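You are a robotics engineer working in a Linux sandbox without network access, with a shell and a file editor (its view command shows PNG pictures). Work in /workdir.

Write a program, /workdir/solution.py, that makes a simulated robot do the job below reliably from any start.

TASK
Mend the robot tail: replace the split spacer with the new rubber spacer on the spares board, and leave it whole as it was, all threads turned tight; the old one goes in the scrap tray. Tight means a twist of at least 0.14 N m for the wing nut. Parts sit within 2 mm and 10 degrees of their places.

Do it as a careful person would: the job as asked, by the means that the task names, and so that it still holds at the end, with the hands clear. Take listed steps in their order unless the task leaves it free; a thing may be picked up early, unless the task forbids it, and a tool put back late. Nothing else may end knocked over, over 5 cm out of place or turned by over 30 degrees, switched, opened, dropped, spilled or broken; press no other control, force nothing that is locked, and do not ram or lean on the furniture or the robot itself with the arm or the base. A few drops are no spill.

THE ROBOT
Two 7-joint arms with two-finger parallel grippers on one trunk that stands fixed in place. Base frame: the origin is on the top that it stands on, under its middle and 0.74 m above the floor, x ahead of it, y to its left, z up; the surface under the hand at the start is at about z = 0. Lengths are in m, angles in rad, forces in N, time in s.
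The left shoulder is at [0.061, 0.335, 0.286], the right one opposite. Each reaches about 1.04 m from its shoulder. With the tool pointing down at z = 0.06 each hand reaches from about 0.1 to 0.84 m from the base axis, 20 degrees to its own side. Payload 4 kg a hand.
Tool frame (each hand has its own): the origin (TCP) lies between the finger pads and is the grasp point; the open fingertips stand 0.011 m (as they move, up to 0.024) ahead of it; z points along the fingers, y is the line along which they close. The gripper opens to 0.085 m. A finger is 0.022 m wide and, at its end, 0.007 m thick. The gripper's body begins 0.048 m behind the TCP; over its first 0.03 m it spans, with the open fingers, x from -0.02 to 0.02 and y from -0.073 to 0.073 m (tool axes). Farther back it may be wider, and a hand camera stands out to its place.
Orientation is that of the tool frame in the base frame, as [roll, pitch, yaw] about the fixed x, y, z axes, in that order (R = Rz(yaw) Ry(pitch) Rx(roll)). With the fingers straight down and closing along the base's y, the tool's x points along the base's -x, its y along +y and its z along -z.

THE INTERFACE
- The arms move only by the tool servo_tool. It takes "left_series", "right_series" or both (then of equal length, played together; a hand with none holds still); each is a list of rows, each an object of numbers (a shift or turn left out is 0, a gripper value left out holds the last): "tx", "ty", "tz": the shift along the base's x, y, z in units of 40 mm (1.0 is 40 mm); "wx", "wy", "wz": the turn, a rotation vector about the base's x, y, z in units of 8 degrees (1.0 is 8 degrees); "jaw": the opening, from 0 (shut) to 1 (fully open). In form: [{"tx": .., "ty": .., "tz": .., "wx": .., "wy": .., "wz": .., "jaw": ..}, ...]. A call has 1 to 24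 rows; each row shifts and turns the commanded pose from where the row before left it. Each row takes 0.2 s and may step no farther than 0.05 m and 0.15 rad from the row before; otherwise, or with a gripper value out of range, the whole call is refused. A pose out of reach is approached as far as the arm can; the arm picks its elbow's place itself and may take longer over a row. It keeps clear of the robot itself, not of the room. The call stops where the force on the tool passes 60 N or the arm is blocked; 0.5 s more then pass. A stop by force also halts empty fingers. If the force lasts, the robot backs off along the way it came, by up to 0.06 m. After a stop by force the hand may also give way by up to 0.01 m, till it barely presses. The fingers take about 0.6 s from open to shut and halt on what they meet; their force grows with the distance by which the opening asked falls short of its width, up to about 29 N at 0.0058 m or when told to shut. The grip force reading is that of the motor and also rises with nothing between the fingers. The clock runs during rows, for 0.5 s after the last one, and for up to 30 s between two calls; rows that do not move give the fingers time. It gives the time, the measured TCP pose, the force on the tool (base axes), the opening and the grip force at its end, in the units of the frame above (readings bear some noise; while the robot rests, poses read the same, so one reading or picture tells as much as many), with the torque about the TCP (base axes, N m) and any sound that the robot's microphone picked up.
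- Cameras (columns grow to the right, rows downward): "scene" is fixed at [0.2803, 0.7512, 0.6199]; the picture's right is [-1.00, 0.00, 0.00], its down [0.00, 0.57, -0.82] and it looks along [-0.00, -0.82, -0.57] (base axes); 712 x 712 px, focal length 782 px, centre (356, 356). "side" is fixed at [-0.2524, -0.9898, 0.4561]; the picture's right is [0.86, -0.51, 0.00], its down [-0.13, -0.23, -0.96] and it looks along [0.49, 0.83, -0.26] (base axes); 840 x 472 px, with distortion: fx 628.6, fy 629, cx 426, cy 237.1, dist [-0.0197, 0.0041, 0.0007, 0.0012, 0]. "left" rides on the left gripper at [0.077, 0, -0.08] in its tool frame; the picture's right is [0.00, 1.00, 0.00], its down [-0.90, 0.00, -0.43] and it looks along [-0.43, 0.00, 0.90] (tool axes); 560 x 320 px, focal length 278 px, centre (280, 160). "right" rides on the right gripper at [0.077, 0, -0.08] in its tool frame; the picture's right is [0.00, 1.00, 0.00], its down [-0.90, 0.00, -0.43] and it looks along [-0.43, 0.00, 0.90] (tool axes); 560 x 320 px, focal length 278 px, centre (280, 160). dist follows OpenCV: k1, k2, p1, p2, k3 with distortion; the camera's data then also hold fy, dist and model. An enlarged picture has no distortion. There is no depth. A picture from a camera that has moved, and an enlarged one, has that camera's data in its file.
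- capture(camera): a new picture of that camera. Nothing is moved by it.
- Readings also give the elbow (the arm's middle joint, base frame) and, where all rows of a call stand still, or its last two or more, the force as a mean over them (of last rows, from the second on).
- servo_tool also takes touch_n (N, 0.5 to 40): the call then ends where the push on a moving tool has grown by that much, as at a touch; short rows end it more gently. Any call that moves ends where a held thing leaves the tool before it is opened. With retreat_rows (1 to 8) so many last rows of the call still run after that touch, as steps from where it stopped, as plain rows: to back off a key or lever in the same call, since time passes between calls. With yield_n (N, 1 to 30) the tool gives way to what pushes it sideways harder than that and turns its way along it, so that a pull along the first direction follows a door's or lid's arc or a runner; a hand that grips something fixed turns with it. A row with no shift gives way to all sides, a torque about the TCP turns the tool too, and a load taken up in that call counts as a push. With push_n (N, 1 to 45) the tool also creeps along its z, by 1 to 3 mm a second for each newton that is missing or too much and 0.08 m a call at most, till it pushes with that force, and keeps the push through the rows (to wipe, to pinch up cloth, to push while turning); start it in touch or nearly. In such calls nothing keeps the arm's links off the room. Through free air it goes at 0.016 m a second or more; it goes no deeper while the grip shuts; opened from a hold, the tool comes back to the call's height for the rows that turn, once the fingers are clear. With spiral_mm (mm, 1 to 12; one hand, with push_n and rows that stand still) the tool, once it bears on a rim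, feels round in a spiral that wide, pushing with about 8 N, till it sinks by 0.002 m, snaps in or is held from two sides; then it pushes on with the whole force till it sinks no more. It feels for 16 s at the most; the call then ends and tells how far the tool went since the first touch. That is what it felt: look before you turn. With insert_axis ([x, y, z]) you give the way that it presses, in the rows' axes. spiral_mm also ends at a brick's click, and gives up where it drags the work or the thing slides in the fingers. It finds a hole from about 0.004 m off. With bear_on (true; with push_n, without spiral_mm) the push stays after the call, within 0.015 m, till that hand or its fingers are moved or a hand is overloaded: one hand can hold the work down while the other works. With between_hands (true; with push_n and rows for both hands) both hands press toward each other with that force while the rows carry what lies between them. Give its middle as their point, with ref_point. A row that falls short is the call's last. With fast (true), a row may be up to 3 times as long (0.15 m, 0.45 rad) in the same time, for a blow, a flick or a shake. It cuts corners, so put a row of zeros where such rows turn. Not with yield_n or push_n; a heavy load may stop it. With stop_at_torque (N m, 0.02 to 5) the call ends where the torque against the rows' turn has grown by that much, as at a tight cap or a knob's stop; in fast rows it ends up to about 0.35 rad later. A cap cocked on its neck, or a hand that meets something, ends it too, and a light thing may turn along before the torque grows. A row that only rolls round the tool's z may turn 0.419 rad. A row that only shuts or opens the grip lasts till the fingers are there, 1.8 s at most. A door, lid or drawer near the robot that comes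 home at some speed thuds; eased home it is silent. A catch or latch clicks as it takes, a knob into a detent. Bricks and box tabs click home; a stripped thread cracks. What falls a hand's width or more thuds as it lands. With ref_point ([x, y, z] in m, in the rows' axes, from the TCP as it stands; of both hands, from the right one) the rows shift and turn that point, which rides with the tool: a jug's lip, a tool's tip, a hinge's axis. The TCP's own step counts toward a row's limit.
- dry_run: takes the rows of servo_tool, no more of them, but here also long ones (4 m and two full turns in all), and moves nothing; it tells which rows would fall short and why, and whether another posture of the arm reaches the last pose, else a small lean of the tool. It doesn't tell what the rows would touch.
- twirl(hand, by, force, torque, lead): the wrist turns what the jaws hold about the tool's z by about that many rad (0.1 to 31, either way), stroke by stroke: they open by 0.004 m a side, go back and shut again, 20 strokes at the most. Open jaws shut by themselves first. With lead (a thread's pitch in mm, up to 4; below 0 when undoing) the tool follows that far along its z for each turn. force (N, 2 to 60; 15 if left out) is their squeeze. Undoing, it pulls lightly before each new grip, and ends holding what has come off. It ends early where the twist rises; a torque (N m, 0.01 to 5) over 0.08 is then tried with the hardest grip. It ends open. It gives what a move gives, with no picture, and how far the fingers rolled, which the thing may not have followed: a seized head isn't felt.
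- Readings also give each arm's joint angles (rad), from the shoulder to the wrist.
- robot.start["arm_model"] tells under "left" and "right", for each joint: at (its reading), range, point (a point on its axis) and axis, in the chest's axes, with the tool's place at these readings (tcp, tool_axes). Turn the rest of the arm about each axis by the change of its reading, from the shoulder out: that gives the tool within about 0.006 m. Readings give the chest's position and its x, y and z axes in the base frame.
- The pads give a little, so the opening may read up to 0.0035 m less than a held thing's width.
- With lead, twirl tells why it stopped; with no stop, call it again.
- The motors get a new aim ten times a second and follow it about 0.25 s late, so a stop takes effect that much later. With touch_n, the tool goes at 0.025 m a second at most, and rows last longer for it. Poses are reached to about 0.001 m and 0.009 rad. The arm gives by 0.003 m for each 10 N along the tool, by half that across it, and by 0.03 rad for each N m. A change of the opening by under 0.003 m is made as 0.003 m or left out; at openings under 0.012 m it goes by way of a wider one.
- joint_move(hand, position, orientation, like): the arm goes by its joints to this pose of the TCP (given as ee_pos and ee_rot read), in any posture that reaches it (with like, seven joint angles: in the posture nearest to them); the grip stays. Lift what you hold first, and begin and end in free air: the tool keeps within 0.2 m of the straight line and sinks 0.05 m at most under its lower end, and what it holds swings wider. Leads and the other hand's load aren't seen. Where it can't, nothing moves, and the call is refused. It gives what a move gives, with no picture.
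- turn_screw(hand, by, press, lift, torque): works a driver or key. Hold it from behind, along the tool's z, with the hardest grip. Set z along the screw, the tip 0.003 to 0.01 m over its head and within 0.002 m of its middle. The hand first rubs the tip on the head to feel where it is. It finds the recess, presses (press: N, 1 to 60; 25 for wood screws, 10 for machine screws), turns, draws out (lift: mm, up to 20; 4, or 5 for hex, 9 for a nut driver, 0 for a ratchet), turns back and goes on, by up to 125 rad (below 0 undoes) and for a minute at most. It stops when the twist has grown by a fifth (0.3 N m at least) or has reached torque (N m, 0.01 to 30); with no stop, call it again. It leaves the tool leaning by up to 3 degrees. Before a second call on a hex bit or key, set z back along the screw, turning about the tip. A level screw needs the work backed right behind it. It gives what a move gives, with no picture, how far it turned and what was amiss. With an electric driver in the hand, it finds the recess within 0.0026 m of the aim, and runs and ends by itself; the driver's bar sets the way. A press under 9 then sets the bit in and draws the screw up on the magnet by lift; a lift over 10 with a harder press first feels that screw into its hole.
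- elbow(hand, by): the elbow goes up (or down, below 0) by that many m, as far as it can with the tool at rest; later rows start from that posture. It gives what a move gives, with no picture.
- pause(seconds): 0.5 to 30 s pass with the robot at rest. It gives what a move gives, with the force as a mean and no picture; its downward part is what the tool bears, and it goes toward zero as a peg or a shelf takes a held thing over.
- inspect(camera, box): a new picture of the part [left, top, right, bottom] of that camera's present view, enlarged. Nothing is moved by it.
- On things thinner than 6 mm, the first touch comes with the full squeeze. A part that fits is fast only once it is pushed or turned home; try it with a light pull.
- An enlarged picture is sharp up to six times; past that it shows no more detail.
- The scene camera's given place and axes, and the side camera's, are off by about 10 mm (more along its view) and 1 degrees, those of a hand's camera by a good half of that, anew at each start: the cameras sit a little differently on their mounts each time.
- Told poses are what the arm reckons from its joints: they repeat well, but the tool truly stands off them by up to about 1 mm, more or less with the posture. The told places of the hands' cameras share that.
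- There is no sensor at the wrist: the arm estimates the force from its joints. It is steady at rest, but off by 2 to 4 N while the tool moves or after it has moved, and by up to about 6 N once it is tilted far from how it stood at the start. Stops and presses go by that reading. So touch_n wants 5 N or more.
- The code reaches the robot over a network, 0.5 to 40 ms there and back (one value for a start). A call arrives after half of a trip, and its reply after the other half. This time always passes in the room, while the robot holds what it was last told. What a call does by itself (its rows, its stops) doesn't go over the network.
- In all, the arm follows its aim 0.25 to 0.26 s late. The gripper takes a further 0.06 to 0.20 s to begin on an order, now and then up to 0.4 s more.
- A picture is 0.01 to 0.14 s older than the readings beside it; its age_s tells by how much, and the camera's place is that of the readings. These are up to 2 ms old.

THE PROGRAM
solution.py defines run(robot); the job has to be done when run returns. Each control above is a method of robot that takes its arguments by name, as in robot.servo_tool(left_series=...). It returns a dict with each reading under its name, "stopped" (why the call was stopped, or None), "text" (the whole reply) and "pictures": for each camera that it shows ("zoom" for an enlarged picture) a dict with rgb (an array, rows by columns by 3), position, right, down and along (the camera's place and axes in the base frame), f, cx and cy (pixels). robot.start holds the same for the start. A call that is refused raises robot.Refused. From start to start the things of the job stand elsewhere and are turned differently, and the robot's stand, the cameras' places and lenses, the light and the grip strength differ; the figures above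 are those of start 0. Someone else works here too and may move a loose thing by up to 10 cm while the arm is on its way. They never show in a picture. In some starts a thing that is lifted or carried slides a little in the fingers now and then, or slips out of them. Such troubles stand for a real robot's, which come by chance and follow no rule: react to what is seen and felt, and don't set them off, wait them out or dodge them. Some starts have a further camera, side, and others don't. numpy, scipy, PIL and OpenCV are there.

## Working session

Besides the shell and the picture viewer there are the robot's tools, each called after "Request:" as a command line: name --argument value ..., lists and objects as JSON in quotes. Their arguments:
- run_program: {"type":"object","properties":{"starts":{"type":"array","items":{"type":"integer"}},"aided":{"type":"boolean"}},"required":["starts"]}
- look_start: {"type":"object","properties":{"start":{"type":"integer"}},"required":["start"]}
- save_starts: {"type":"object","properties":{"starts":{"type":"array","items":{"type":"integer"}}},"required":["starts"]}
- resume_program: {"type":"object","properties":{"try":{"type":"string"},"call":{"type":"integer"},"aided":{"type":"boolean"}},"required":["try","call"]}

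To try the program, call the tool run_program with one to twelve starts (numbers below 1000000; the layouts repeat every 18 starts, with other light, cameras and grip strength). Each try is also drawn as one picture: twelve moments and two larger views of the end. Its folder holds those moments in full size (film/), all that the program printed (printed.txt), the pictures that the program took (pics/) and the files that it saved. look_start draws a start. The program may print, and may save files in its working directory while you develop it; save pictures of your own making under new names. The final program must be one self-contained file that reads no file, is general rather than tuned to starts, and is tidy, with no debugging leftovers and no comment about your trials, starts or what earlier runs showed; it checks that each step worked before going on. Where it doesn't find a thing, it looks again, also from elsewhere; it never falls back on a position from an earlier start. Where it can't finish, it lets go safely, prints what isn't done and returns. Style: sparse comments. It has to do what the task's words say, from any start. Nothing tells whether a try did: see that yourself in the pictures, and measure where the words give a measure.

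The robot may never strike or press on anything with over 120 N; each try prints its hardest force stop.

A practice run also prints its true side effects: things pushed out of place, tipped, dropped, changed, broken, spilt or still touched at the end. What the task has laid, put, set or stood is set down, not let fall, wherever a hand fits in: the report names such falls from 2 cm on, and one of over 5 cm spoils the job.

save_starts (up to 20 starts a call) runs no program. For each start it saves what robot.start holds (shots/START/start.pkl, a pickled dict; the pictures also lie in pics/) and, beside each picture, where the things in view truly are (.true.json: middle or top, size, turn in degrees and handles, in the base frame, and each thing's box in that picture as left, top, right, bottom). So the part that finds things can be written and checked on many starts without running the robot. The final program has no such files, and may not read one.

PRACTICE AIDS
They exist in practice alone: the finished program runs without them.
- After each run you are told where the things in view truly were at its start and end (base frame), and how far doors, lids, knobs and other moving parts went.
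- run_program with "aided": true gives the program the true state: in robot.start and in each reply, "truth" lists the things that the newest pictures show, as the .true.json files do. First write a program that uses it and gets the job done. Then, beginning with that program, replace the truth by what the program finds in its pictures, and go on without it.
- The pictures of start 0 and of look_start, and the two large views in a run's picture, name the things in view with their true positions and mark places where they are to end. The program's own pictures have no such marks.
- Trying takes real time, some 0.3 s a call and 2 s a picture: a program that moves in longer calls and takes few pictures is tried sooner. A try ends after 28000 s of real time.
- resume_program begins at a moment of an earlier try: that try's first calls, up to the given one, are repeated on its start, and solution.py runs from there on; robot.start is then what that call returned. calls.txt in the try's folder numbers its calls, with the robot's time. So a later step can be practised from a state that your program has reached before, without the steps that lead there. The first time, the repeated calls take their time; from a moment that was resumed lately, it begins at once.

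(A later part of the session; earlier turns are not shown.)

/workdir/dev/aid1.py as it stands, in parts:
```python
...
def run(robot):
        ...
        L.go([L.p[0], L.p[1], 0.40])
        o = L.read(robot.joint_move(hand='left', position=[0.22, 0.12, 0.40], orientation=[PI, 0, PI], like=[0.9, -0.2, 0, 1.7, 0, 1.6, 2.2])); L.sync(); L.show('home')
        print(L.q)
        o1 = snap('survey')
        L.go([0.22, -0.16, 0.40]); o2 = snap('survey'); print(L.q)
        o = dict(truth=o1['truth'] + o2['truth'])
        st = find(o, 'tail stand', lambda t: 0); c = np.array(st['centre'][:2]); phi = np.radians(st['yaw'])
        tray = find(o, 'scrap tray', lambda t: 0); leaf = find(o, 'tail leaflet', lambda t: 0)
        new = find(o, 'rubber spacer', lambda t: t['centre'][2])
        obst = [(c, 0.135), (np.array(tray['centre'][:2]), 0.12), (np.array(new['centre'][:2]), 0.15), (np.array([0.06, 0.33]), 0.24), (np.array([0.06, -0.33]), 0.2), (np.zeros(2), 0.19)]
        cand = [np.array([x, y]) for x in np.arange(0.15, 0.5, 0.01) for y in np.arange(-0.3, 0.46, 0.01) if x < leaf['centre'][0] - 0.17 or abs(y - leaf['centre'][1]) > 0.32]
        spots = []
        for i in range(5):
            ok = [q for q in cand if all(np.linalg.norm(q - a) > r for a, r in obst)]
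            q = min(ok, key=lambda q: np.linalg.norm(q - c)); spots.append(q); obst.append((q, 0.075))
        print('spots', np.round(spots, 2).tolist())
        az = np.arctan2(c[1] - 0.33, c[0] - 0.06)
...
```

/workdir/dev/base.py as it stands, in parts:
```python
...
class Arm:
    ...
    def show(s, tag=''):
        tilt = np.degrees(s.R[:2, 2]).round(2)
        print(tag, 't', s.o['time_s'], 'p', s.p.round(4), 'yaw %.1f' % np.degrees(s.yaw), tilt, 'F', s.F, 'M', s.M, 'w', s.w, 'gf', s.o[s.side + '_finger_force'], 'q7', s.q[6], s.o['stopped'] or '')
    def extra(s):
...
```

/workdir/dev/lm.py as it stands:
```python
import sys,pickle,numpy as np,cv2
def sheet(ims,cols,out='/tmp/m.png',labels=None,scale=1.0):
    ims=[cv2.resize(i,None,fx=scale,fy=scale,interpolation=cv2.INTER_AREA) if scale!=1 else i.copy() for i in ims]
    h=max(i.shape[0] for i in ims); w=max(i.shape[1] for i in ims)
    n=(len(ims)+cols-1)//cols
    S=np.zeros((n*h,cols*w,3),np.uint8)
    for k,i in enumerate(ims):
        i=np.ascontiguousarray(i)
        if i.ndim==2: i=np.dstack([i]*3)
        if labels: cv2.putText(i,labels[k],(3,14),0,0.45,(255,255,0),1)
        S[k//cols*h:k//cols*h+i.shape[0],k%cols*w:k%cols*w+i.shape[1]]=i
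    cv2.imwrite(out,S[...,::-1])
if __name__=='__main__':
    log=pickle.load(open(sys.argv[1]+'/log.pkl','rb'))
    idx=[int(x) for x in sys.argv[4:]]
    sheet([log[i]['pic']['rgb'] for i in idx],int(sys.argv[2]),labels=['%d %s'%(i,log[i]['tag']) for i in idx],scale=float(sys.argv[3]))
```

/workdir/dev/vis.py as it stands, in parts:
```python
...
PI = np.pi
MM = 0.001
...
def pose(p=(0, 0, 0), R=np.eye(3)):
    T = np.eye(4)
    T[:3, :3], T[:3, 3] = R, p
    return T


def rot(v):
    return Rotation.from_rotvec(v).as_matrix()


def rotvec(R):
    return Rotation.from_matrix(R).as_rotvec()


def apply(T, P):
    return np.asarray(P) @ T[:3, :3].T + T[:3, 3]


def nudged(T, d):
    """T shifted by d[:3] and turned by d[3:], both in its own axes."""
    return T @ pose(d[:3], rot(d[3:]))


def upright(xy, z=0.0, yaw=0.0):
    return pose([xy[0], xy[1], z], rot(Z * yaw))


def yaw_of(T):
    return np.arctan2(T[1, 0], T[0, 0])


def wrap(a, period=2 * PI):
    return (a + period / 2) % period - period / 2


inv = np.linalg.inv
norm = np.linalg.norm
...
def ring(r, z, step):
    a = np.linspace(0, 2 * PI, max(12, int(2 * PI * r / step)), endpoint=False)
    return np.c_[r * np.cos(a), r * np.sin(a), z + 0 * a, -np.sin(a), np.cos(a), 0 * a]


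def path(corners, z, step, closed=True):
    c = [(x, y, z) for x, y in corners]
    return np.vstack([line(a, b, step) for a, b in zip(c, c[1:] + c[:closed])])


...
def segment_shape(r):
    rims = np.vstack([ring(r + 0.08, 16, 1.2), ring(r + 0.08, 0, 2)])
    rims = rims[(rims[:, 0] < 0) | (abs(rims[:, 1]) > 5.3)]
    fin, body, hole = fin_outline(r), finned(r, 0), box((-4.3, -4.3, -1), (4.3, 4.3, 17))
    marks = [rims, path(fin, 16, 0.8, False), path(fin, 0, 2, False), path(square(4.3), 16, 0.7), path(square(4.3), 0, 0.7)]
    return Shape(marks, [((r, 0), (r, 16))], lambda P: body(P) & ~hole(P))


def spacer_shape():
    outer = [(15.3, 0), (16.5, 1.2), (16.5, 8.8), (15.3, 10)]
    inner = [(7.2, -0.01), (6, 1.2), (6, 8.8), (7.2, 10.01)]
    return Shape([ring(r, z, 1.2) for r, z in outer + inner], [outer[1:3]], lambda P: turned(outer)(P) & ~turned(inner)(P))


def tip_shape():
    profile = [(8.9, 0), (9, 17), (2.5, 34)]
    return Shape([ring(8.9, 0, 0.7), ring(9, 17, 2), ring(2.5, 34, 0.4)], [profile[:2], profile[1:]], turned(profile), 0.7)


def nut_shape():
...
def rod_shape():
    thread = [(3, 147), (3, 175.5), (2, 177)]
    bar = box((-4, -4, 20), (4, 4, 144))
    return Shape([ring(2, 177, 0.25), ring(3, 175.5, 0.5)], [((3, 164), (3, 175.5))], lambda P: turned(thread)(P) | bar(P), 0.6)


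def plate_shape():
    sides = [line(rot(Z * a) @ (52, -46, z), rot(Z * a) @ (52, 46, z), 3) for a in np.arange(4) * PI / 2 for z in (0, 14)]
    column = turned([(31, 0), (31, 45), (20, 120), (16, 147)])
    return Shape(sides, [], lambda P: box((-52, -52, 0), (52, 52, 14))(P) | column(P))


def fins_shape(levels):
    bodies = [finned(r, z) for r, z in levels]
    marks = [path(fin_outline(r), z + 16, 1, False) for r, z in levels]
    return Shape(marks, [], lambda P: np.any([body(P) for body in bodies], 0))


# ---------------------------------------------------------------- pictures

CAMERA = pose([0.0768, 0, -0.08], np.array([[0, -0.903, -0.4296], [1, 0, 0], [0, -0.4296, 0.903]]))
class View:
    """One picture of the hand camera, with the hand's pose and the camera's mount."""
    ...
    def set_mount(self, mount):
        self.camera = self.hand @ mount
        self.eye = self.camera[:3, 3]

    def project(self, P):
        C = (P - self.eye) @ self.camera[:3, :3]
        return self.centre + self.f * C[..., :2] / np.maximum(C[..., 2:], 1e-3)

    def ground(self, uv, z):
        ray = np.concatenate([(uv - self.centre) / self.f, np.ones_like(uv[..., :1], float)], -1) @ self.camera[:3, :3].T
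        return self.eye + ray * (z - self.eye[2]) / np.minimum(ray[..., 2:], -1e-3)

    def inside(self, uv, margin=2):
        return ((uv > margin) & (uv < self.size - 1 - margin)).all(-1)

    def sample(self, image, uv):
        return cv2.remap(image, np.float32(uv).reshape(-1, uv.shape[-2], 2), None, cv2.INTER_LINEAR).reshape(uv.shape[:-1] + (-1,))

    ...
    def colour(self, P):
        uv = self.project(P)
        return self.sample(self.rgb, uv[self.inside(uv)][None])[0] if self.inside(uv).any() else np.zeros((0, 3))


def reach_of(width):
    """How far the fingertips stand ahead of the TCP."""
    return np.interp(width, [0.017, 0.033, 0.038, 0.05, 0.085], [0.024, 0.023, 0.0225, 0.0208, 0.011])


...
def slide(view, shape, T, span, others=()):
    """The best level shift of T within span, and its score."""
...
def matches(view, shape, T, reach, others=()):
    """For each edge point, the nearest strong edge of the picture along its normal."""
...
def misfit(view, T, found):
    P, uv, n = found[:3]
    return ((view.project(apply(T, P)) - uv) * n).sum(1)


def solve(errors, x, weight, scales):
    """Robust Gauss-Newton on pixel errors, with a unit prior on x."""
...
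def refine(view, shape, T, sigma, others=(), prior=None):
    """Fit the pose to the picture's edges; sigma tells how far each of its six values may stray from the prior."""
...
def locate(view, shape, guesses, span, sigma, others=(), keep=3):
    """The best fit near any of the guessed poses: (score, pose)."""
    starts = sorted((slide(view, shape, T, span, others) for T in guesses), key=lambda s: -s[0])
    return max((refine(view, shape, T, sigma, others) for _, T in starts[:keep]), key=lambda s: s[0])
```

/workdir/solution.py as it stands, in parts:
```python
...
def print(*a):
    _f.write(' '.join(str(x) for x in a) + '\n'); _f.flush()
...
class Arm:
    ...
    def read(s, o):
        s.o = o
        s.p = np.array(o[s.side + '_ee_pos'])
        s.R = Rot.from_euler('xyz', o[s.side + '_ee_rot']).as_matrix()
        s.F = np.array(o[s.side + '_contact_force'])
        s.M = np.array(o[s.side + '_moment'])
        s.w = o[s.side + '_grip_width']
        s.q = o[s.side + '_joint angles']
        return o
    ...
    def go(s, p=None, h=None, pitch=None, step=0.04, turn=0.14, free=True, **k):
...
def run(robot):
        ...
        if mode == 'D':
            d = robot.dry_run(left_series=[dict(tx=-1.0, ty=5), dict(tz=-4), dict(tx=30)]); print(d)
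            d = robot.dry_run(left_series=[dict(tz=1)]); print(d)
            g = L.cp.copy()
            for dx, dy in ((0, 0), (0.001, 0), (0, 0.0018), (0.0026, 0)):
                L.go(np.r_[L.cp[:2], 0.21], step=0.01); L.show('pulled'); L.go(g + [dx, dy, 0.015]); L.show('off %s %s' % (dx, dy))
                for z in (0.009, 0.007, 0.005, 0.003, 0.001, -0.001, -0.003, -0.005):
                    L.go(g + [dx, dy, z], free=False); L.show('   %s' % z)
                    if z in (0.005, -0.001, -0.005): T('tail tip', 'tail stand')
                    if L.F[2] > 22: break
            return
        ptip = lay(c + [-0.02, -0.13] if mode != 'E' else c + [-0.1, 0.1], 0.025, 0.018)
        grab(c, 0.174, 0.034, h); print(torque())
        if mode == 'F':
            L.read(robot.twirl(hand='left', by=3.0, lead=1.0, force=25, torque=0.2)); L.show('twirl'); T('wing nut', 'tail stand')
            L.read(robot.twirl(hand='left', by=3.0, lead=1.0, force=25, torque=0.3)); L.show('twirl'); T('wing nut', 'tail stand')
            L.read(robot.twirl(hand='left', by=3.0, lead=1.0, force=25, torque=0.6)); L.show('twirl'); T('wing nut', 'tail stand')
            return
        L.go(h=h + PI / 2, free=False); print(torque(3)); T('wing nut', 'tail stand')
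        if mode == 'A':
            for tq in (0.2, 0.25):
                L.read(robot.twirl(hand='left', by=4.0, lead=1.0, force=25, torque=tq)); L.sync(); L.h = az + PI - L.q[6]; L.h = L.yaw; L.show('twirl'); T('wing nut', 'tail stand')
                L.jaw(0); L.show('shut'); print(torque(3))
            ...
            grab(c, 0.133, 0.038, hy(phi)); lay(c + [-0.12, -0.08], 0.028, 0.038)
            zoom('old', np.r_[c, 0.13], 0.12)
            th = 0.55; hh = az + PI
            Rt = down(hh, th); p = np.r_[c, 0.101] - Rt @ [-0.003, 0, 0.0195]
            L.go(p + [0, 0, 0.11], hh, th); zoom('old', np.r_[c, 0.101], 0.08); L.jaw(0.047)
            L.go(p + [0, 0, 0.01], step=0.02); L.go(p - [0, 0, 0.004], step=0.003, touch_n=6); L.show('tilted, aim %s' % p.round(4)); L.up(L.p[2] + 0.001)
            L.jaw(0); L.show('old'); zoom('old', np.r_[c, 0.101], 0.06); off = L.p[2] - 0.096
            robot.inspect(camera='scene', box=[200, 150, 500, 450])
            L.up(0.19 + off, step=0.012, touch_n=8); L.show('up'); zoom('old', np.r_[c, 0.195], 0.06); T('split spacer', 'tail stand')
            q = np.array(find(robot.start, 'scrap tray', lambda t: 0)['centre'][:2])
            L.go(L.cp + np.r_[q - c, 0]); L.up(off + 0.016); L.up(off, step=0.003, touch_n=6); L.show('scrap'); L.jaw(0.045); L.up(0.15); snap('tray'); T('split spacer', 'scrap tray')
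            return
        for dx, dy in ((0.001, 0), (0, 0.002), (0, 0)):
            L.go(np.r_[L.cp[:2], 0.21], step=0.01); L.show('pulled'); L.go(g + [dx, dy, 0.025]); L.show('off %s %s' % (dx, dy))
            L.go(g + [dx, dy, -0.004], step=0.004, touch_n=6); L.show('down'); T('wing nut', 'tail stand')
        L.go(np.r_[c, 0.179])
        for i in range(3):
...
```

```bash
cd /workdir; cat > dev/ctl.py <<'E'
# ---------------------------------------------------------------- arm

DOWN = np.diag([-1.0, 1.0, -1.0])
UPPER_ARM, FOREARM, WRIST = 0.421, 0.314, 0.31


class Mishap(Exception):
    """A step went wrong in a way that a fresh look may mend."""


def hand_pose(p, twist, pitch=0.0):
    return pose(p, rot(Z * twist) @ rot(Y * pitch) @ DOWN)


def raised(T, dz):
    return pose(Z * dz) @ T


def at_height(T, z):
    return raised(T, z - T[2, 3])


def swing_twist(T):
    axis = np.cross(-Z, T[:3, 2])
    swing = axis * np.arctan2(norm(axis), -T[2, 2]) / (norm(axis) + 1e-12)
    return swing, yaw_of(rot(-swing) @ T[:3, :3] @ DOWN)


class Arm:
    def __init__(self, robot, side):
        self.robot, self.side = robot, side
        self.shoulder = np.add(robot.start['chest position'], robot.start['arm_model'][side]['point'][1])
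        self.read(robot.start)
        self.aim = self.T

    def read(self, reply):
        value = lambda name: reply[self.side + '_' + name]
        self.T = pose(value('ee_pos'), Rotation.from_euler('xyz', value('ee_rot')).as_matrix())
        self.force, self.torque = np.array(value('contact_force')), value('moment')[2]
        self.width, self.squeeze, self.roll = value('grip_width'), value('finger_force'), value('joint angles')[6]
        self.text = reply['text']
        self.time = reply['time_s']  #DEV

    def easy_twist(self, T):
        """The twist at which the wrist's roll is in the middle of its range."""
        wrist = apply(T, -WRIST * Z) - self.shoulder
        return np.arctan2(wrist[1], wrist[0]) + PI

    def twist(self, T):
        middle = self.easy_twist(T)
        return middle + wrap(swing_twist(T)[1] - middle)

    def strain(self, T):
        """How awkward a pose is for the arm; infinite where it is out of reach."""
        wrist = apply(T, -WRIST * Z) - self.shoulder
        d, roll = norm(wrist), self.twist(T) - self.easy_twist(T)
        if not 0.255 < d < 0.715 or abs(roll) > 2.55:
            return np.inf
        side = np.cross(Z, wrist) / norm(wrist[:2])
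        elbow = rot(-side * np.arccos((UPPER_ARM ** 2 + d * d - FOREARM ** 2) / (2 * UPPER_ARM * d))) @ wrist * UPPER_ARM / d
        bend = np.arctan2(np.cross(wrist - elbow, T[:3, 2]) @ side, (wrist - elbow) @ T[:3, 2])
        cramped = max(0, 0.3 - d) * 10 + max(0, d - 0.67) * 10 + max(0, 0.25 - bend) + max(0, bend - 1.7) * 4
        return 0.3 * (roll / 2) ** 4 + 2 * (T[:3, 2] @ side) ** 2 + cramped

    def between(self, start, goal, step, turn):
        (s0, t0), (s1, t1) = swing_twist(start), swing_twist(goal)
        by = wrap(t1 - t0)
        if abs(by) > 0.5 and self.side == 'left':
            by = self.twist(goal) - self.twist(start)
        shift = goal[:3, 3] - start[:3, 3]
        n = int(np.ceil(max(norm(shift) / step, (norm(s1 - s0) + abs(by)) / turn)))
        share = np.cumsum(np.r_[0.5, np.ones(n - 1), 0.5, 0.15] if n > 1 else [0.7, 0.3])
        return [pose(start[:3, 3] + f * shift, rot(s0 + f * (s1 - s0)) @ rot(Z * (t0 + f * by)) @ DOWN) for f in share / share[-1]]

    def rows(self, poses):
        T, rows = self.aim, []
        for goal in poses:
            shift, turn = np.round(goal[:3, 3] - T[:3, 3], 4), np.round(rotvec(goal[:3, :3] @ T[:3, :3].T), 3)
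            T = pose(T[:3, 3] + shift, rot(turn) @ T[:3, :3])
            rows.append(dict(zip(('tx', 'ty', 'tz', 'wx', 'wy', 'wz'), np.r_[shift / 0.04, turn / np.radians(8)].tolist())))
        return {self.side + '_series': rows}, T

    def can_reach(self, *goals):
        poses = [T for a, b in zip((self.aim,) + goals, goals) for T in self.between(a, b, 0.3, 0.9)]
        return len(poses) <= 24 and 'fall short' not in self.robot.dry_run(**self.rows(poses)[0])['text']

    def push(self, goal, step=0.04, turn=0.143, **options):
        """Go toward the goal; False if a touch ended the move."""
        poses = self.between(self.aim, goal, step, turn)
        for i in range(0, len(poses), 24):
            rows, end = self.rows(poses[i:i + 24])
            reply = self.robot.servo_tool(**rows, **options)
            self.read(reply)
            self.aim = self.T if reply['stopped'] else end
            if reply['stopped']:
                if 'as was asked' not in reply['stopped']:
                    raise Mishap(reply['stopped'])
                return False
        return True

    def move(self, goal, **pace):
        """A move through free air."""
        self.push(goal, **pace)
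        error = self.T[:3, 3] - goal[:3, 3]
        if norm(error) > 0.005 or norm(rotvec(self.T[:3, :3] @ goal[:3, :3].T)) > 0.04:
            self.aim = self.T
            raise Mishap('the hand fell short of its goal')
        self.aim = pose(0.4 * error) @ self.aim

    def settle(self, goal, **pace):
        """A move through free air that ends within a third of a millimetre sideways."""
        self.move(goal, **pace)
        for _ in range(2):
            if norm(self.T[:2, 3] - goal[:2, 3]) > 0.35 * MM:
                self.aim = pose(self.T[:3, 3], self.aim[:3, :3])
                self.push(goal)

    def feel(self, z, force=7, step=0.005, slack=2 * MM):
        """Go straight up or down to z; stops at a touch that lasts. Tells how far it fell short."""
        while True:
            before = self.T[2, 3]
            arrived = self.push(at_height(self.aim, z), step=step, touch_n=force)
            short = abs(self.T[2, 3] - z)
            if arrived or short < slack or abs(self.T[2, 3] - before) < 1.5 * MM:
                return short

    def jaws(self, width):
        self.read(self.robot.servo_tool(**{self.side + '_series': [{'jaw': float(min(width / 0.085, 1))}]}))


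def hand_points(width):
    """Points on the hand's outside, in its own frame; all but the fingertips with some margin."""
    y, tips = width / 2, reach_of(width)
    half = [(x, y + d, tips) for x in (-0.011, 0, 0.011) for d in (0, 0.007)]
    half += [(x, y + d, tips - back) for x in (-0.014, 0.014) for d, back in ((0.018, 0.014), (0.028, 0.03), (0.036, 0.045))]
    half += [(x, d, -0.043) for x in (-0.027, 0.027) for d in (0, 0.04, 0.078)]
    half += [(x, d, -0.05) for x in (0.05, 0.08, 0.11) for d in (0, 0.035)]
    half += [(0.06 * np.cos(a), 0.06 * np.sin(a), z) for a in np.arange(5) * PI / 4 for z in (-0.09, -0.18, -0.3)]
    return np.vstack([half, np.multiply(half, [1, -1, 1])])


# ---------------------------------------------------------------- table

WOOD, BOARD, TRAY, GREY, ORANGE, OTHER, UNSEEN = range(7)
TINTS = np.array([(0, 0), (-0.27, -0.11), (0.75, -0.17), (-0.13, -0.22), (0.52, 0.58)])
CELL = 0.004
GRID = np.stack(np.meshgrid(np.arange(-0.04, 0.8, CELL), np.arange(-0.64, 0.72, CELL), [0.0], indexing='ij'), -1)[:, :, 0]


def tint(rgb):
    logs = np.log(rgb + 8)
    return logs[..., :2] - logs[..., 1:]


def morph(mask, how, size):
    return cv2.morphologyEx(np.uint8(mask), how, cv2.getStructuringElement(cv2.MORPH_ELLIPSE, (size, size))) > 0


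def blobs(mask, least):
    count, labels, stats, _ = cv2.connectedComponentsWithStats(np.uint8(mask))
    order = sorted(range(1, count), key=lambda i: -stats[i, cv2.CC_STAT_AREA])
    return [labels == i for i in order if stats[i, cv2.CC_STAT_AREA] >= least]


def hull(points, shape):
    mask = np.zeros(shape, np.uint8)
    cv2.fillConvexPoly(mask, cv2.convexHull(np.int32(np.clip(points, -4000, 4000))), 1)
    return mask > 0


def depth_in(mask):
    return cv2.distanceTransform(np.uint8(mask), cv2.DIST_L2, 5) * CELL


def distance_to(p):
    return norm(GRID[..., :2] - p[:2], axis=-1)


class Table:
    """What lies where on the table top, judged by colour against the bare wood."""

    def __init__(self, views):
        near = GRID[(abs(GRID[..., 0] - 0.24) < 0.12) & (abs(GRID[..., 1]) < 0.4)][::3]
        wood = np.vstack([view.colour(near) for view in views])
        self.tint, self.light = np.median(tint(wood), 0), np.median(wood.mean(1))
        self.label = np.full(GRID.shape[:2], UNSEEN)
        self.tall = np.zeros(GRID.shape[:2], bool)

    def classify(self, rgb):
        gap = norm((tint(rgb) - self.tint)[..., None, :] - TINTS, axis=-1)
        label = gap.argmin(-1)
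        return np.where(gap.min(-1) < np.array([0.13, 0.12, 0.45, 0.2, 0.4])[label], label, OTHER)

    def labels(self, view, known=()):
        """The picture's colour classes, with the fingers and the known things blanked."""
        label = self.classify(cv2.GaussianBlur(view.rgb, (0, 0), 0.8))
        hidden = np.zeros(label.shape, bool)
        hidden[int(view.project(apply(view.hand, (0.011, 0, reach_of(view.width))))[1]):] = True
        for points in known:
            hidden |= hull(view.project(points), label.shape)
        return np.where(morph(hidden, cv2.MORPH_DILATE, 11), UNSEEN, label)

    def note(self, view, known, lasting=False):
        uv = view.project(GRID)
        col, row = np.int32(np.clip(uv + 0.5, 0, view.size - 1)).transpose(2, 0, 1)
        label = np.where(view.inside(uv), self.labels(view, known)[row, col], UNSEEN)
        self.label = np.where(label == UNSEEN, self.label, label)
        if lasting:
            for blob in blobs(morph((label != WOOD) & (label != UNSEEN) & (label != TRAY), cv2.MORPH_OPEN, 5), 0.02 / CELL ** 2):
                self.tall |= blob

    def outline(self, label):
        found = blobs(morph(morph((self.label == label) & ~self.tall, cv2.MORPH_OPEN, 3), cv2.MORPH_CLOSE, 5), 0.002 / CELL ** 2)
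        return morph(hull(np.argwhere(found[0])[:, ::-1], self.tall.shape), cv2.MORPH_DILATE, 3) if found else np.zeros_like(self.tall)

    def heights(self):
        board, tray = self.outline(BOARD), self.outline(TRAY)
        strange = (self.label != WOOD) & ((self.label != UNSEEN) | (GRID[..., 0] > 0.5))
        strange = morph(strange & ~morph(board, cv2.MORPH_DILATE, 9) & ~tray, cv2.MORPH_OPEN, 3) | self.tall
        return np.maximum(np.maximum(0.008 * board, 0.032 * tray), strange * np.minimum(0.02 + 2 * depth_in(strange), 0.28))

    def room(self):
        """How far each place is from anything but bare wood."""
        return np.minimum(depth_in(~morph(self.label != WOOD, cv2.MORPH_OPEN, 2)), depth_in(~self.tall) - 0.025)

    def stand_place(self, views):
        """Where a grey column stands on a dark plate amid the wood."""
        places = GRID[::2, ::2].reshape(-1, 1, 3)
        circle = np.array([(np.cos(a), np.sin(a), 0) for a in np.arange(16) * PI / 8])
        score = 0
        for view in views:
            label = self.labels(view)
            dark = (label == GREY) & (view.rgb.mean(2) < 0.72 * self.light)
            for mask, points in ((dark, 0.046 * circle + 0.014 * Z), (label == WOOD, 0.085 * circle),
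                                 ((label == GREY) & ~dark, np.outer(np.linspace(0.04, 0.11, 6), Z))):
                score = score + view.sample(np.float32(mask), view.project(places + points))[..., 0].mean(1)
        return places[score.argmax(), 0]


# ---------------------------------------------------------------- the tail

ROD_TOP, THREAD_START, PITCH, TIGHT = 0.177, 0.155, 0.001, 0.14
ROD, PLATE, SPACER = rod_shape(), plate_shape(), spacer_shape()
FINS = fins_shape([(28, 28), (25, 54), (22, 80)])
TAIL_PROFILE = [(0.047, 0.07), (0.042, 0.125), (0.035, 0.167), (0.014, 0.203)]
TURNS = np.arange(-12, 12) * PI / 12


class Part:
    def __init__(self, name, shape, width, seat, colour, period=None, tips=2.5 * MM, pitch=0.0):
        self.name, self.shape, self.width, self.seat, self.colour = name, shape, width, seat, colour
        self.period, self.tips, self.pitch = period, tips, pitch
        self.pose, self.on_tail = None, False

    @property
    def middle(self):
        return apply(self.pose, self.shape.middle)

    def points(self, T=None):
        return apply(self.pose if T is None else T, self.shape.marks[::5, :3] * MM)

    def grip(self, turn, pitch=0.0, tips=None):
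        """The hand's pose in the part's frame, with the lowest corner of the pads at the height tips."""
        x = -0.012 * pitch
        height = (self.tips if tips is None else tips) + (0.011 - abs(x)) * abs(np.sin(pitch))
        return hand_pose(Z * height, turn, pitch) @ pose((-x, 0, -reach_of(self.width)))

    def grips(self):
        """Ways to take it, each with its cost."""
        if self.period == PI:
            return [(0, self.grip(turn)) for turn in (-PI / 2, PI / 2)]
        if self.period:
            return [(2 * abs(d), self.grip(turn + d)) for turn in (0, PI) for d in (-0.5, 0, 0.5)]
        if self.on_tail:
            return [(0.2 * (pitch < 0), self.grip(turn, pitch)) for turn in TURNS for pitch in {self.pitch, -self.pitch}]
        return [(2 * abs(abs(pitch) - self.pitch) + 0.2 * (pitch < 0) + 300 * more, self.grip(turn, pitch, self.tips + more))
                for turn in TURNS for pitch in np.arange(-3, 4) * 0.25 for more in (0, 1.5 * MM, 3 * MM)]

    def rests(self, xy):
        """Ways in which it may lie near xy."""
        yaws = np.arange(0, self.period, PI / 12) if self.period else [0.0]
        poses = [upright(xy, z, yaw) for z in (0, 0.008, 0.014) for yaw in yaws]
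        if self.shape is SPACER:
            poses += [upright(xy, 0.011, yaw) @ pose(R=rot(Y * 0.43)) @ pose(-self.shape.middle) for yaw in TURNS[::2]]
        return poses


class Job:
    def __init__(self, robot):
        self.robot = robot
        self.arm, self.other_arm = Arm(robot, 'left'), Arm(robot, 'right')
        self.mount, self.stand, self.table = CAMERA, None, None
        self.held = self.in_hand = None
        self.tip = Part('tip', tip_shape(), 0.018, 0.167, ORANGE, tips=3 * MM)
        self.nut = Part('wing nut', nut_shape(), 0.034, 0.149, None, PI)
        self.upper = Part('top segment', segment_shape(16), 0.032, 0.131, GREY, 2 * PI, 3.5 * MM)
        self.spacer = Part('top spacer', SPACER, 0.033, 0.121, ORANGE, tips=2 * MM)
        self.lower = Part('second segment', segment_shape(19), 0.038, 0.105, GREY, 2 * PI, 5.5 * MM)
        self.split = Part('split spacer', SPACER, 0.033, 0.096, OTHER, tips=1.5 * MM, pitch=0.5)
        self.new = Part('new spacer', SPACER, 0.033, 0.096, ORANGE, tips=1.5 * MM, pitch=0.5)
        self.stack = [self.tip, self.nut, self.upper, self.spacer, self.lower]
        self.parts = self.stack + [self.split, self.new]

    # ------------------------------------------------------------ getting about

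    def loose_parts(self, but=None):
        return [p for p in self.parts if p.pose is not None and not p.on_tail and p not in (self.held, but)]

    def terrain(self, target=None, tail=True):
        """The height of everything that the hand must keep over, except the part that it is after."""
        H = self.table.heights()
        if target is not None and not target.on_tail:
            H[(distance_to(target.middle) < target.shape.radius + 0.012) & (H > 0.009) & ~self.table.outline(TRAY)] = 0
        for part in self.loose_parts(target):
            footprint = hull((part.points()[:, 1::-1] - GRID[0, 0, 1::-1]) / CELL + 0.5, H.shape)
            H = np.maximum(H, morph(footprint, cv2.MORPH_DILATE, 3) * part.points()[:, 2].max())
        if tail:
            H = np.maximum(H, 0.014 * (abs(apply(inv(self.stand), GRID)).max(-1) < 0.055))
            for radius, height in TAIL_PROFILE:
                H = np.maximum(H, height * (distance_to(self.stand[:3, 3]) < radius))
        return H

    def clearance(self, T, H, points):
        P = apply(T, points)
        i, j = np.clip(np.int32((P[:, :2] - GRID[0, 0, :2]) / CELL + 0.5), 0, np.array(H.shape) - 1).T
        return (P[:, 2] - H[i, j]).min()

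    def choose(self, options, H, width):
        """The cheapest of the (cost, hand pose) options that is clear and in reach."""
        points = np.vstack([hand_points(width), hand_points(width + 0.014)])
        ranked = sorted(((cost + self.arm.strain(T), T) for cost, T in options), key=lambda o: o[0])
        clear = (T for cost, T in ranked if cost < np.inf and T[2, 2] < -0.65 and self.clearance(T, H, points) > 0.5 * MM)
        for _, T in zip(range(25), clear):
            high = max(T[2, 3], self.arm.aim[2, 3], 0.22)
            if self.arm.can_reach(at_height(self.arm.aim, high), at_height(T, high), T):
                return T
        raise Mishap('no clear pose is in reach')

    def travel(self, goal):
        """Up, across and down to a pose in free air."""
        arm, H = self.arm, self.terrain()
        points = hand_points(arm.width)
        if self.held:
            points = np.vstack([points, self.held.points(self.in_hand)])
        way = arm.between(at_height(arm.aim, 0), at_height(goal, 0), 0.008, 0.1)
        high = max([0.012 - self.clearance(T, H, points) for T in way] + [arm.aim[2, 3], goal[2, 3]])
        while high < 0.26 and min(norm(apply(raised(T, high), -WRIST * Z) - arm.shoulder) for T in way) < 0.26:
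            high += 0.02
        if high > arm.aim[2, 3] + 0.003:
            arm.move(at_height(arm.aim, high), step=0.03)
        arm.move(at_height(goal, high), step=0.025 if self.held else 0.04)
        if high > goal[2, 3] + 0.001:
            arm.move(goal, step=0.025)

    def hover(self, p, z):
        """Bring the hand, pointing down, over a place."""
        now = self.arm.twist(self.arm.aim)
        options = [(0.1 * abs(self.arm.twist(T) - now) + 5 * (T[2, 3] - z), T)
                   for T in (hand_pose((p[0], p[1], z + dz), twist) for twist in TURNS for dz in (0, 0.05, 0.1, 0.15, 0.2))]
        self.travel(self.choose(options, self.terrain() + 0.02, self.arm.width))

    # ------------------------------------------------------------ looking

    def picture(self, points=None, margin=0.012):
        """The hand camera's whole view, or the part of it round these points."""
        if points is None:
            picture = self.robot.capture(camera='left')['pictures']['left']
        else:
            whole = View(self.robot.start['pictures']['left'], np.zeros(3), self.mount, 0)
            whole.hand = self.arm.T
            whole.set_mount(self.mount)
            uv, aspect = whole.project(points), whole.size / whole.size[1]
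            half = (np.ptp(uv, axis=0) / 2 / aspect).max() + margin * whole.f / norm(points.mean(0) - whole.eye)
            half = aspect * np.clip(half, whole.size[1] / 10, whole.size[1] / 2)
            centre = np.clip((uv.min(0) + uv.max(0)) / 2, half, whole.size - half)
            picture = self.robot.inspect(camera='left', box=np.int32(np.r_[centre - half, centre + half]).tolist())['pictures']['zoom']
        return View(picture, self.arm.T[:3, 3], self.mount, self.arm.width)

    def known_things(self, view, but=None):
        things = [part.points() for part in self.loose_parts(but)]
        if self.held:
            things.append(self.held.points(view.hand @ self.in_hand))
        things.append(apply(self.stand, PLATE.marks[:, :3] * MM * 1.1))
        for radius, height in TAIL_PROFILE:
            things.append(apply(self.stand, np.vstack([ring(radius - 0.004, z, 0.01)[:, :3] for z in (0, height)])))
        return things

    def map_table(self):
        view = self.picture()
        self.table.note(view, self.known_things(view))
        return view

    def survey(self):
        views = []
        for y in (0.12, -0.16):
            self.arm.move(at_height(self.arm.aim, 0.4))
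            self.arm.move(hand_pose((0.22, y, 0.4), 0.1))
            views.append(self.picture())
        return views

    def move_stand(self, T):
        for part in self.parts:
            if part.on_tail:
                part.pose = T @ inv(self.stand) @ part.pose
        self.stand = T

    def occluders(self, view):
        return [(self.held.shape, view.hand @ self.in_hand)] if self.held else []

    def fit_plate(self, view, T, yaws, span):
        guesses = [T @ upright((0, 0), 0, yaw) for yaw in yaws]
        score, T = locate(view, PLATE, guesses, span, (0.01, 0.01, 3e-4, 1e-4, 1e-4, 0.1), self.occluders(view))
        return score, upright(T[:2, 3], 0, yaw_of(T))

    def fin_side(self, views, T):
        """The stand's pose turned by quarters till its x axis points along the fins."""
        quarters = [T @ upright((0, 0), 0, k * PI / 2) for k in range(4)]
        return max(quarters, key=lambda Q: sum(slide(view, FINS, Q, 0.002, self.occluders(view))[0] for view in views))

    def calibrate(self, place):
        """Find the tail and the camera's true mount together, from five sides."""
        middle = self.arm.easy_twist(hand_pose(place, 0))
        stand, yaws, seen = upright(place), np.arange(9) * PI / 18, []
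        for turn, aside, z in ((-PI / 2, 0.05, 0.3), (-PI / 2, 0, 0.245), (0, 0, 0.245), (PI / 2, 0, 0.245), (PI / 2, -0.05, 0.3)):
            goal = hand_pose(stand[:3, 3] + Z * z, middle + turn) @ pose(Y * aside)
            if not seen:
                self.arm.move(at_height(goal, 0.36))
            self.arm.move(goal)
            view = self.picture(apply(stand, np.vstack([PLATE.marks[:, :3] * MM, Z * 0.205])), 0.02)
            plate_score, stand = locate(view, PLATE, [stand @ upright((0, 0), 0, yaw) for yaw in yaws], 0.025, (0.01, 0.01, 0.005, 0.01, 0.01, 0.1))
            tip_score, tip = locate(view, self.tip.shape, [raised(stand, self.tip.seat)], 0.015, (0.01, 0.01, 0.005, 0.01, 0.01, 1e-4))
            note('cal', plate_score, tip_score, stand[:3, 3], tip[:3, 3]); sketch(view, 'cal', (PLATE, stand), (self.tip.shape, tip))  #DEV
            if min(plate_score, tip_score) < 0.45:
                raise Mishap('the tail is not where it seemed')
            seen.append((view, matches(view, PLATE, stand, 2.5), matches(view, self.tip.shape, tip, 2.5)))
            stand, yaws = upright(stand[:2, 3], 0, yaw_of(stand)), [0]
        sigma = np.array([0.005] * 3 + [0.01] * 3 + [0.01, 0.01, 0.05, 0.001, 0.001])

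        def errors(x):
            d = x * sigma
            T, result = stand @ upright(d[6:8], 0, d[8]), []
            for view, plate, tip in seen:
                view.set_mount(nudged(CAMERA, d[:6]))
                result += [misfit(view, T @ upright(d[9:]), plate), misfit(view, raised(T, self.tip.seat), tip)]
            return result

        weight = 0.3 * np.concatenate([found[3] for _, *both in seen for found in both])
        x = solve(lambda x: np.concatenate(errors(x)), np.zeros(11), weight, (100, 30, 10, 5, 3, 2, 2))
        note('mount', x * sigma * 1000, np.array([np.median(abs(e)) for e in errors(x)]))  #DEV
        if max(np.median(abs(e)) for e in errors(x)) > 2.5:
            raise Mishap('the tail moved while it was measured')
        d = x * sigma
        self.mount = nudged(CAMERA, d[:6])
        self.stand = self.fin_side([view for view, _, _ in seen], stand @ upright(d[6:8], 0, d[8]))

    def see_stand(self):
        """Measure the stand from over it; look for it afresh if it has been moved."""
        for _ in range(3):
            view = self.picture(apply(self.stand, PLATE.marks[:, :3] * MM), 0.025)
            score, T = self.fit_plate(view, self.stand, (-0.2, 0, 0.2), 0.02)
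            note('stand', score, T[:2, 3] - self.stand[:2, 3], np.degrees(yaw_of(T))); sketch(view, 'stand', (PLATE, T))  #DEV
            if score > 0.5:
                return self.move_stand(T)
            back = self.arm.aim
            views = self.survey()
            place = self.table.stand_place(views)
            self.arm.move(hand_pose(place + 0.3 * Z, self.arm.easy_twist(hand_pose(place, 0))))
            view = self.picture(apply(upright(place), PLATE.marks[:, :3] * MM), 0.035)
            score, T = self.fit_plate(view, upright(place), np.arange(9) * PI / 18, 0.025)
            if score > 0.5:
                self.move_stand(self.fin_side(views + [view], T))
                for view in views:
                    self.table.note(view, self.known_things(view))
                raise Mishap('the tail has been moved')
            self.travel(back)
        raise Mishap('the tail is not to be seen')

    def see_rod(self):
        self.see_stand()
        view = self.picture(apply(self.stand, [Z * 0.16, Z * ROD_TOP]))
        score, T = locate(view, ROD, [self.stand], 0.002, (0.002, 0.002, 1e-5, 1e-5, 1e-5, 1e-4), self.occluders(view))
        note('rod', score, T[:2, 3] - self.stand[:2, 3]); sketch(view, 'rod', (ROD, T))  #DEV
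        if score > 0.4 and norm(T[:2, 3] - self.stand[:2, 3]) < 0.002:
            self.move_stand(upright(T[:2, 3], 0, yaw_of(self.stand)))

    def fit(self, view, part, guesses, span, sigma, others=()):
        """The part's best fit in a picture, or None if its outline or colour is wrong."""
        sigma = np.multiply(sigma, [1, 1, 1, 1, 1, 1 if part.period else 1e-3])
        score, T = locate(view, part.shape, guesses, span, sigma, others, keep=min(6, 2 + len(guesses) // 4))
        rim = (8, 20) if part is self.tip else (11, part.shape.middle[2] * 2000)
        labels = self.table.classify(view.colour(apply(T, ring(0.6 * rim[0] if part is self.tip else rim[0], rim[1], 2)[:, :3] * MM)))
        right = {ORANGE: labels == ORANGE, GREY: labels != ORANGE, OTHER: (labels == OTHER) | (labels == WOOD)}.get(part.colour, labels != ORANGE)
        good = score > (0.36 if part is self.nut else 0.45) and right.sum() > 0.55 * len(labels)
        note('fit', part.name, good, score, right.mean(), T[:3, 3], np.degrees(T[:2, 2]), np.degrees(yaw_of(T)), truth(part, T)); sketch(view, part.name, (part.shape, T, others))  #DEV
        return T if good else None

    def see(self, part):
        """Measure a part where it is believed to be; False if it isn't there."""
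        view = self.picture(part.points(), 0.016)
        if part.on_tail:
            T = self.fit(view, part, [part.pose], 0.008, (0.005, 0.005, 0.001, 0.02, 0.02, 0.2), [(ROD, self.stand)])
            if T is None or abs(T[2, 3] - part.pose[2, 3]) > 0.004:
                return False
            self.move_stand(pose(np.r_[T[:2, 3] - self.stand[:2, 3], 0]) @ self.stand)
        else:
            T = self.fit(view, part, [part.pose], 0.012, (0.005, 0.005, 0.002, 0.05, 0.05, 0.2))
        if T is not None:
            part.pose = self.levelled(part, T)
        return T is not None

    def levelled(self, part, T):
        """A pose that is level within the measuring error, made exactly so."""
        if T[2, 2] < np.cos(0.09):
            return T
        middle = apply(T, part.shape.middle)
        return upright(middle, middle[2] - part.shape.middle[2], yaw_of(T))

    def see_hold(self):
        """Measure how the held part sits in the fingers."""
        part = self.held
        view = self.picture(part.points(self.arm.T @ self.in_hand), 0.014)
        was = view.hand @ self.in_hand
        pads = view.hand @ pose(Z * 0.018)
        T = self.fit(view, part, [was], 0.004, (0.004, 0.004, 0.003, 0.08, 0.08, 0.15))
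        if T is None:
            tilts = [pads @ pose(R=rot(Y * a)) @ inv(pads) @ raised(was, -dz) for a in np.arange(-4, 5) * 0.15 for dz in (0, 0.005)]
            T = self.fit(view, part, tilts, 0.01, (0.005, 0.005, 0.005, 0.1, 0.1, 0.2))
        elif abs(T[2, 3] - was[2, 3]) < 1.5 * MM and T[:3, 2] @ was[:3, 2] > np.cos(0.05):
            start = pose(np.r_[T[:2, 3], was[2, 3]], was[:3, :3] @ rot(Z * yaw_of(inv(was) @ T)))
            T = refine(view, part.shape, start, (0.004, 0.004, 1e-4, 0.005, 0.005, 0.1 if part.period else 1e-4))[1]
        if T is None:
            raise Mishap('the %s is not seen in the fingers' % part.name)
        note('hold', part.name, (inv(view.hand) @ T)[:3, 3] - self.in_hand[:3, 3], np.degrees(rotvec((inv(was) @ T)[:3, :3])))  #DEV
        self.in_hand = inv(view.hand) @ T

    def find_on_rod(self, part):
        if any(p.on_tail and p is not part and p.seat >= part.seat for p in self.parts):
            return False
        self.hover(self.stand[:3, 3], 0.25)
        self.see_stand()
        heights = np.r_[np.arange(part.seat, ROD_TOP, 0.004), ROD_TOP]
        yaws = np.arange(0, part.period, PI / 8) if part.period else [0]
        view = self.picture(np.vstack([part.points(raised(self.stand, z)) for z in heights[[0, -1]]]))
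        guesses = [self.stand @ upright((0, 0), z, yaw) for z in heights for yaw in yaws]
        T = self.fit(view, part, guesses, 0.001, (0.001, 0.001, 0.003, 0.05, 0.05, 0.2), [(ROD, self.stand)])
        if T is None or norm(T[:2, 3] - self.stand[:2, 3]) > 0.003 or T[2, 3] < part.seat - 0.003:
            return False
        part.pose, part.on_tail = self.levelled(part, T), True
        return True

    def candidates(self, view, part):
        """Places of patches in a whole picture that have about the part's colour and size."""
        label = self.table.labels(view, self.known_things(view, part))
        mask = label == ORANGE if part.colour == ORANGE else (label == GREY) | (label == OTHER)
        places = []
        for blob in blobs(morph(morph(mask, cv2.MORPH_CLOSE, 3), cv2.MORPH_OPEN, 2), 8):
            P = view.ground(np.argwhere(blob)[:, ::-1].astype(float), 0.01)
            around = label[morph(blob, cv2.MORPH_DILATE, 15) & ~blob]
            if 0.012 < np.ptp(P, axis=0).max() < 0.08 and np.isin(around, (WOOD, BOARD, TRAY, UNSEEN)).mean() > 0.45:
                places.append(P.mean(0))
        return places

    def find(self, part, views=()):
        """Look for a part: on the rod, round its last place, then all over the table."""
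        last = None if part.pose is None else part.middle
        if last is not None and norm(last[:2] - self.stand[:2, 3]) < 0.03 and self.find_on_rod(part):
            return
        part.on_tail, tried = False, []
        tail = self.stand[:3, 3]
        lookouts = [] if last is None else [last]
        lookouts += [tail + d for d in ((0, 0.12, 0), (0, -0.12, 0), (0.1, 0.25, 0), (0.05, -0.28, 0))] + [np.array((0.25, y, 0)) for y in (0.2, -0.1)]
        for source in list(views) + lookouts:
            if not isinstance(source, View):
                try:
                    self.hover(source, 0.28)
                except Mishap:
                    continue
                source = self.map_table()
            places = self.candidates(source, part)
            note('candidates', np.array(places)); sketch(source, 'seek')  #DEV
            for p in sorted(places, key=lambda p: 0 if last is None else norm(p - last)):
                if any(norm(p - q) < 0.02 for q in tried) or norm(p[:2] - self.arm.shoulder[:2]) > 0.75:
                    continue
                tried.append(p)
                self.hover(p, 0.12)
                view = self.picture(p + np.array([-X, X, -Y, Y]) * 0.025, 0.015)
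                T = self.fit(view, part, part.rests(p), 0.018, (0.005, 0.005, 0.003, 0.1, 0.1, 0.2))
                if T is not None:
                    part.pose = self.levelled(part, T)
                    return
        raise Mishap('the %s is not to be found' % part.name)

    def see_tray(self):
        """The middle of the tray's floor, with x along its length."""
        for attempt in range(3):
            cells = GRID[self.table.outline(TRAY)]
            if len(cells):
                self.hover(cells.mean(0), 0.24)
                view = self.map_table()
                label = self.table.labels(view, self.known_things(view)[-5:])
                for blob in blobs(morph(label == TRAY, cv2.MORPH_CLOSE, 5), 1000)[:1]:
                    rim = view.ground(np.argwhere(blob)[:, ::-1].astype(float), 0.027)
                    centre, size, angle = cv2.minAreaRect(np.float32(rim[:, :2]))
                    note('tray', centre, size, angle); sketch(view, 'tray')  #DEV
                    if min(size) > 0.08 and max(size) > 0.1:
                        return upright(centre, 0.004, np.radians(angle) + PI / 2 * (size[1] > size[0]))
            if attempt or not len(cells):
                for view in self.survey():
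                    self.table.note(view, self.known_things(view))
        raise Mishap('the scrap tray is not to be found')

    # ------------------------------------------------------------ taking and setting down

    def seats(self, part):
        """The poses that a part may have on the tail, each with its cost."""
        turns = [0] if part.period == 2 * PI else TURNS
        cost = lambda turn: 2 * abs(wrap(turn, PI / 2)) if part is self.new else 0.3 * abs(turn)
        return [(cost(turn), self.stand @ upright((0, 0), part.seat, turn)) for turn in turns]

    def approach(self, part, for_tail=False):
        """Bring the open hand over a part and measure it from there; gives the grip."""
        for _ in range(3):
            options = [(cost, part.pose @ G) for cost, G in part.grips()]
            if for_tail and part.period == 2 * PI:
                options = [(cost + self.arm.strain(self.seats(part)[0][1] @ inv(part.pose) @ T), T) for cost, T in options]
            T = self.choose(options, self.terrain(part, not part.on_tail), part.width)
            was = part.pose
            self.travel(at_height(T, 0.245) if part.on_tail else raised(T, 0.055))
            self.arm.jaws(part.width + 0.014)
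            if not self.see(part):
                self.find(part)
            elif norm(part.pose[:3, 3] - was[:3, 3]) < 0.006 and norm(rotvec((inv(was) @ part.pose)[:3, :3])) < 0.12:
                return inv(was) @ T
        raise Mishap('the %s does not stay in its place' % part.name)

    def descend(self, T):
        """Lower the open fingers round a part."""
        self.arm.move(at_height(T, self.arm.aim[2, 3]))
        if self.arm.feel(T[2, 3] + 0.008) > 0.003:
            raise Mishap('something is under the fingers')
        self.arm.settle(raised(T, 0.006))
        if self.arm.feel(T[2, 3], step=0.003) > 2.5 * MM:
            raise Mishap('something is under the fingers')

    def holds(self, part):
        return -0.0045 < self.arm.width - part.width < 0.0015 and self.arm.squeeze > 3

    def take(self, part, for_tail):
        arm = self.arm
        if part is self.nut and part.on_tail:
            self.spin_nut(2 * PI * max(1, round((THREAD_START - part.pose[2, 3]) / PITCH) + 0.3))
        grip = self.approach(part, for_tail)
        self.descend(part.pose @ grip)
        arm.jaws(part.width - 0.0018 if part is self.new else 0)
        note('gripped', part.name, arm.width, arm.squeeze, (inv(part.pose @ grip) @ arm.T)[:3, 3], arm.force)  #DEV
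        if not self.holds(part):
            raise Mishap('the fingers missed the %s' % part.name)
        self.held, self.in_hand = part, inv(arm.T) @ part.pose
        self.in_hand[1, 3] -= apply(self.in_hand, part.shape.middle)[1]
        if part.on_tail:
            self.draw_off(part)
        else:
            arm.move(raised(arm.aim, 0.04), step=0.012)

    def draw_off(self, part):
        arm, start, load = self.arm, self.arm.aim, self.arm.force[2]
        clear = start[2, 3] + ROD_TOP + 0.012 - part.pose[2, 3]
        if part is self.tip:
            arm.push(raised(start, 0.012), step=0.004)
            free = arm.force[2] > load - 8
        else:
            free = arm.feel(clear, force=8) < 0.004
        note('drawn', free, arm.force, arm.text[-40:])  #DEV
        if not free:
            arm.feel(start[2, 3])
            self.release()
            raise Mishap('the %s sticks on the rod' % part.name)
        part.on_tail = False
        arm.move(at_height(arm.aim, clear + 0.01), step=0.015)

    def release(self, spread=0.014):
        self.held.pose = self.arm.T @ self.in_hand
        width, self.held = self.held.width, None
        self.arm.jaws(width + spread)

    def set_down(self, place, spread=0.014):
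        """Lower the held part from over its place till the ground bears it, and let go."""
        arm, part = self.arm, self.held
        self.travel(raised(place @ inv(self.in_hand), 0.05))
        self.see_hold()
        goal = place @ inv(self.in_hand)
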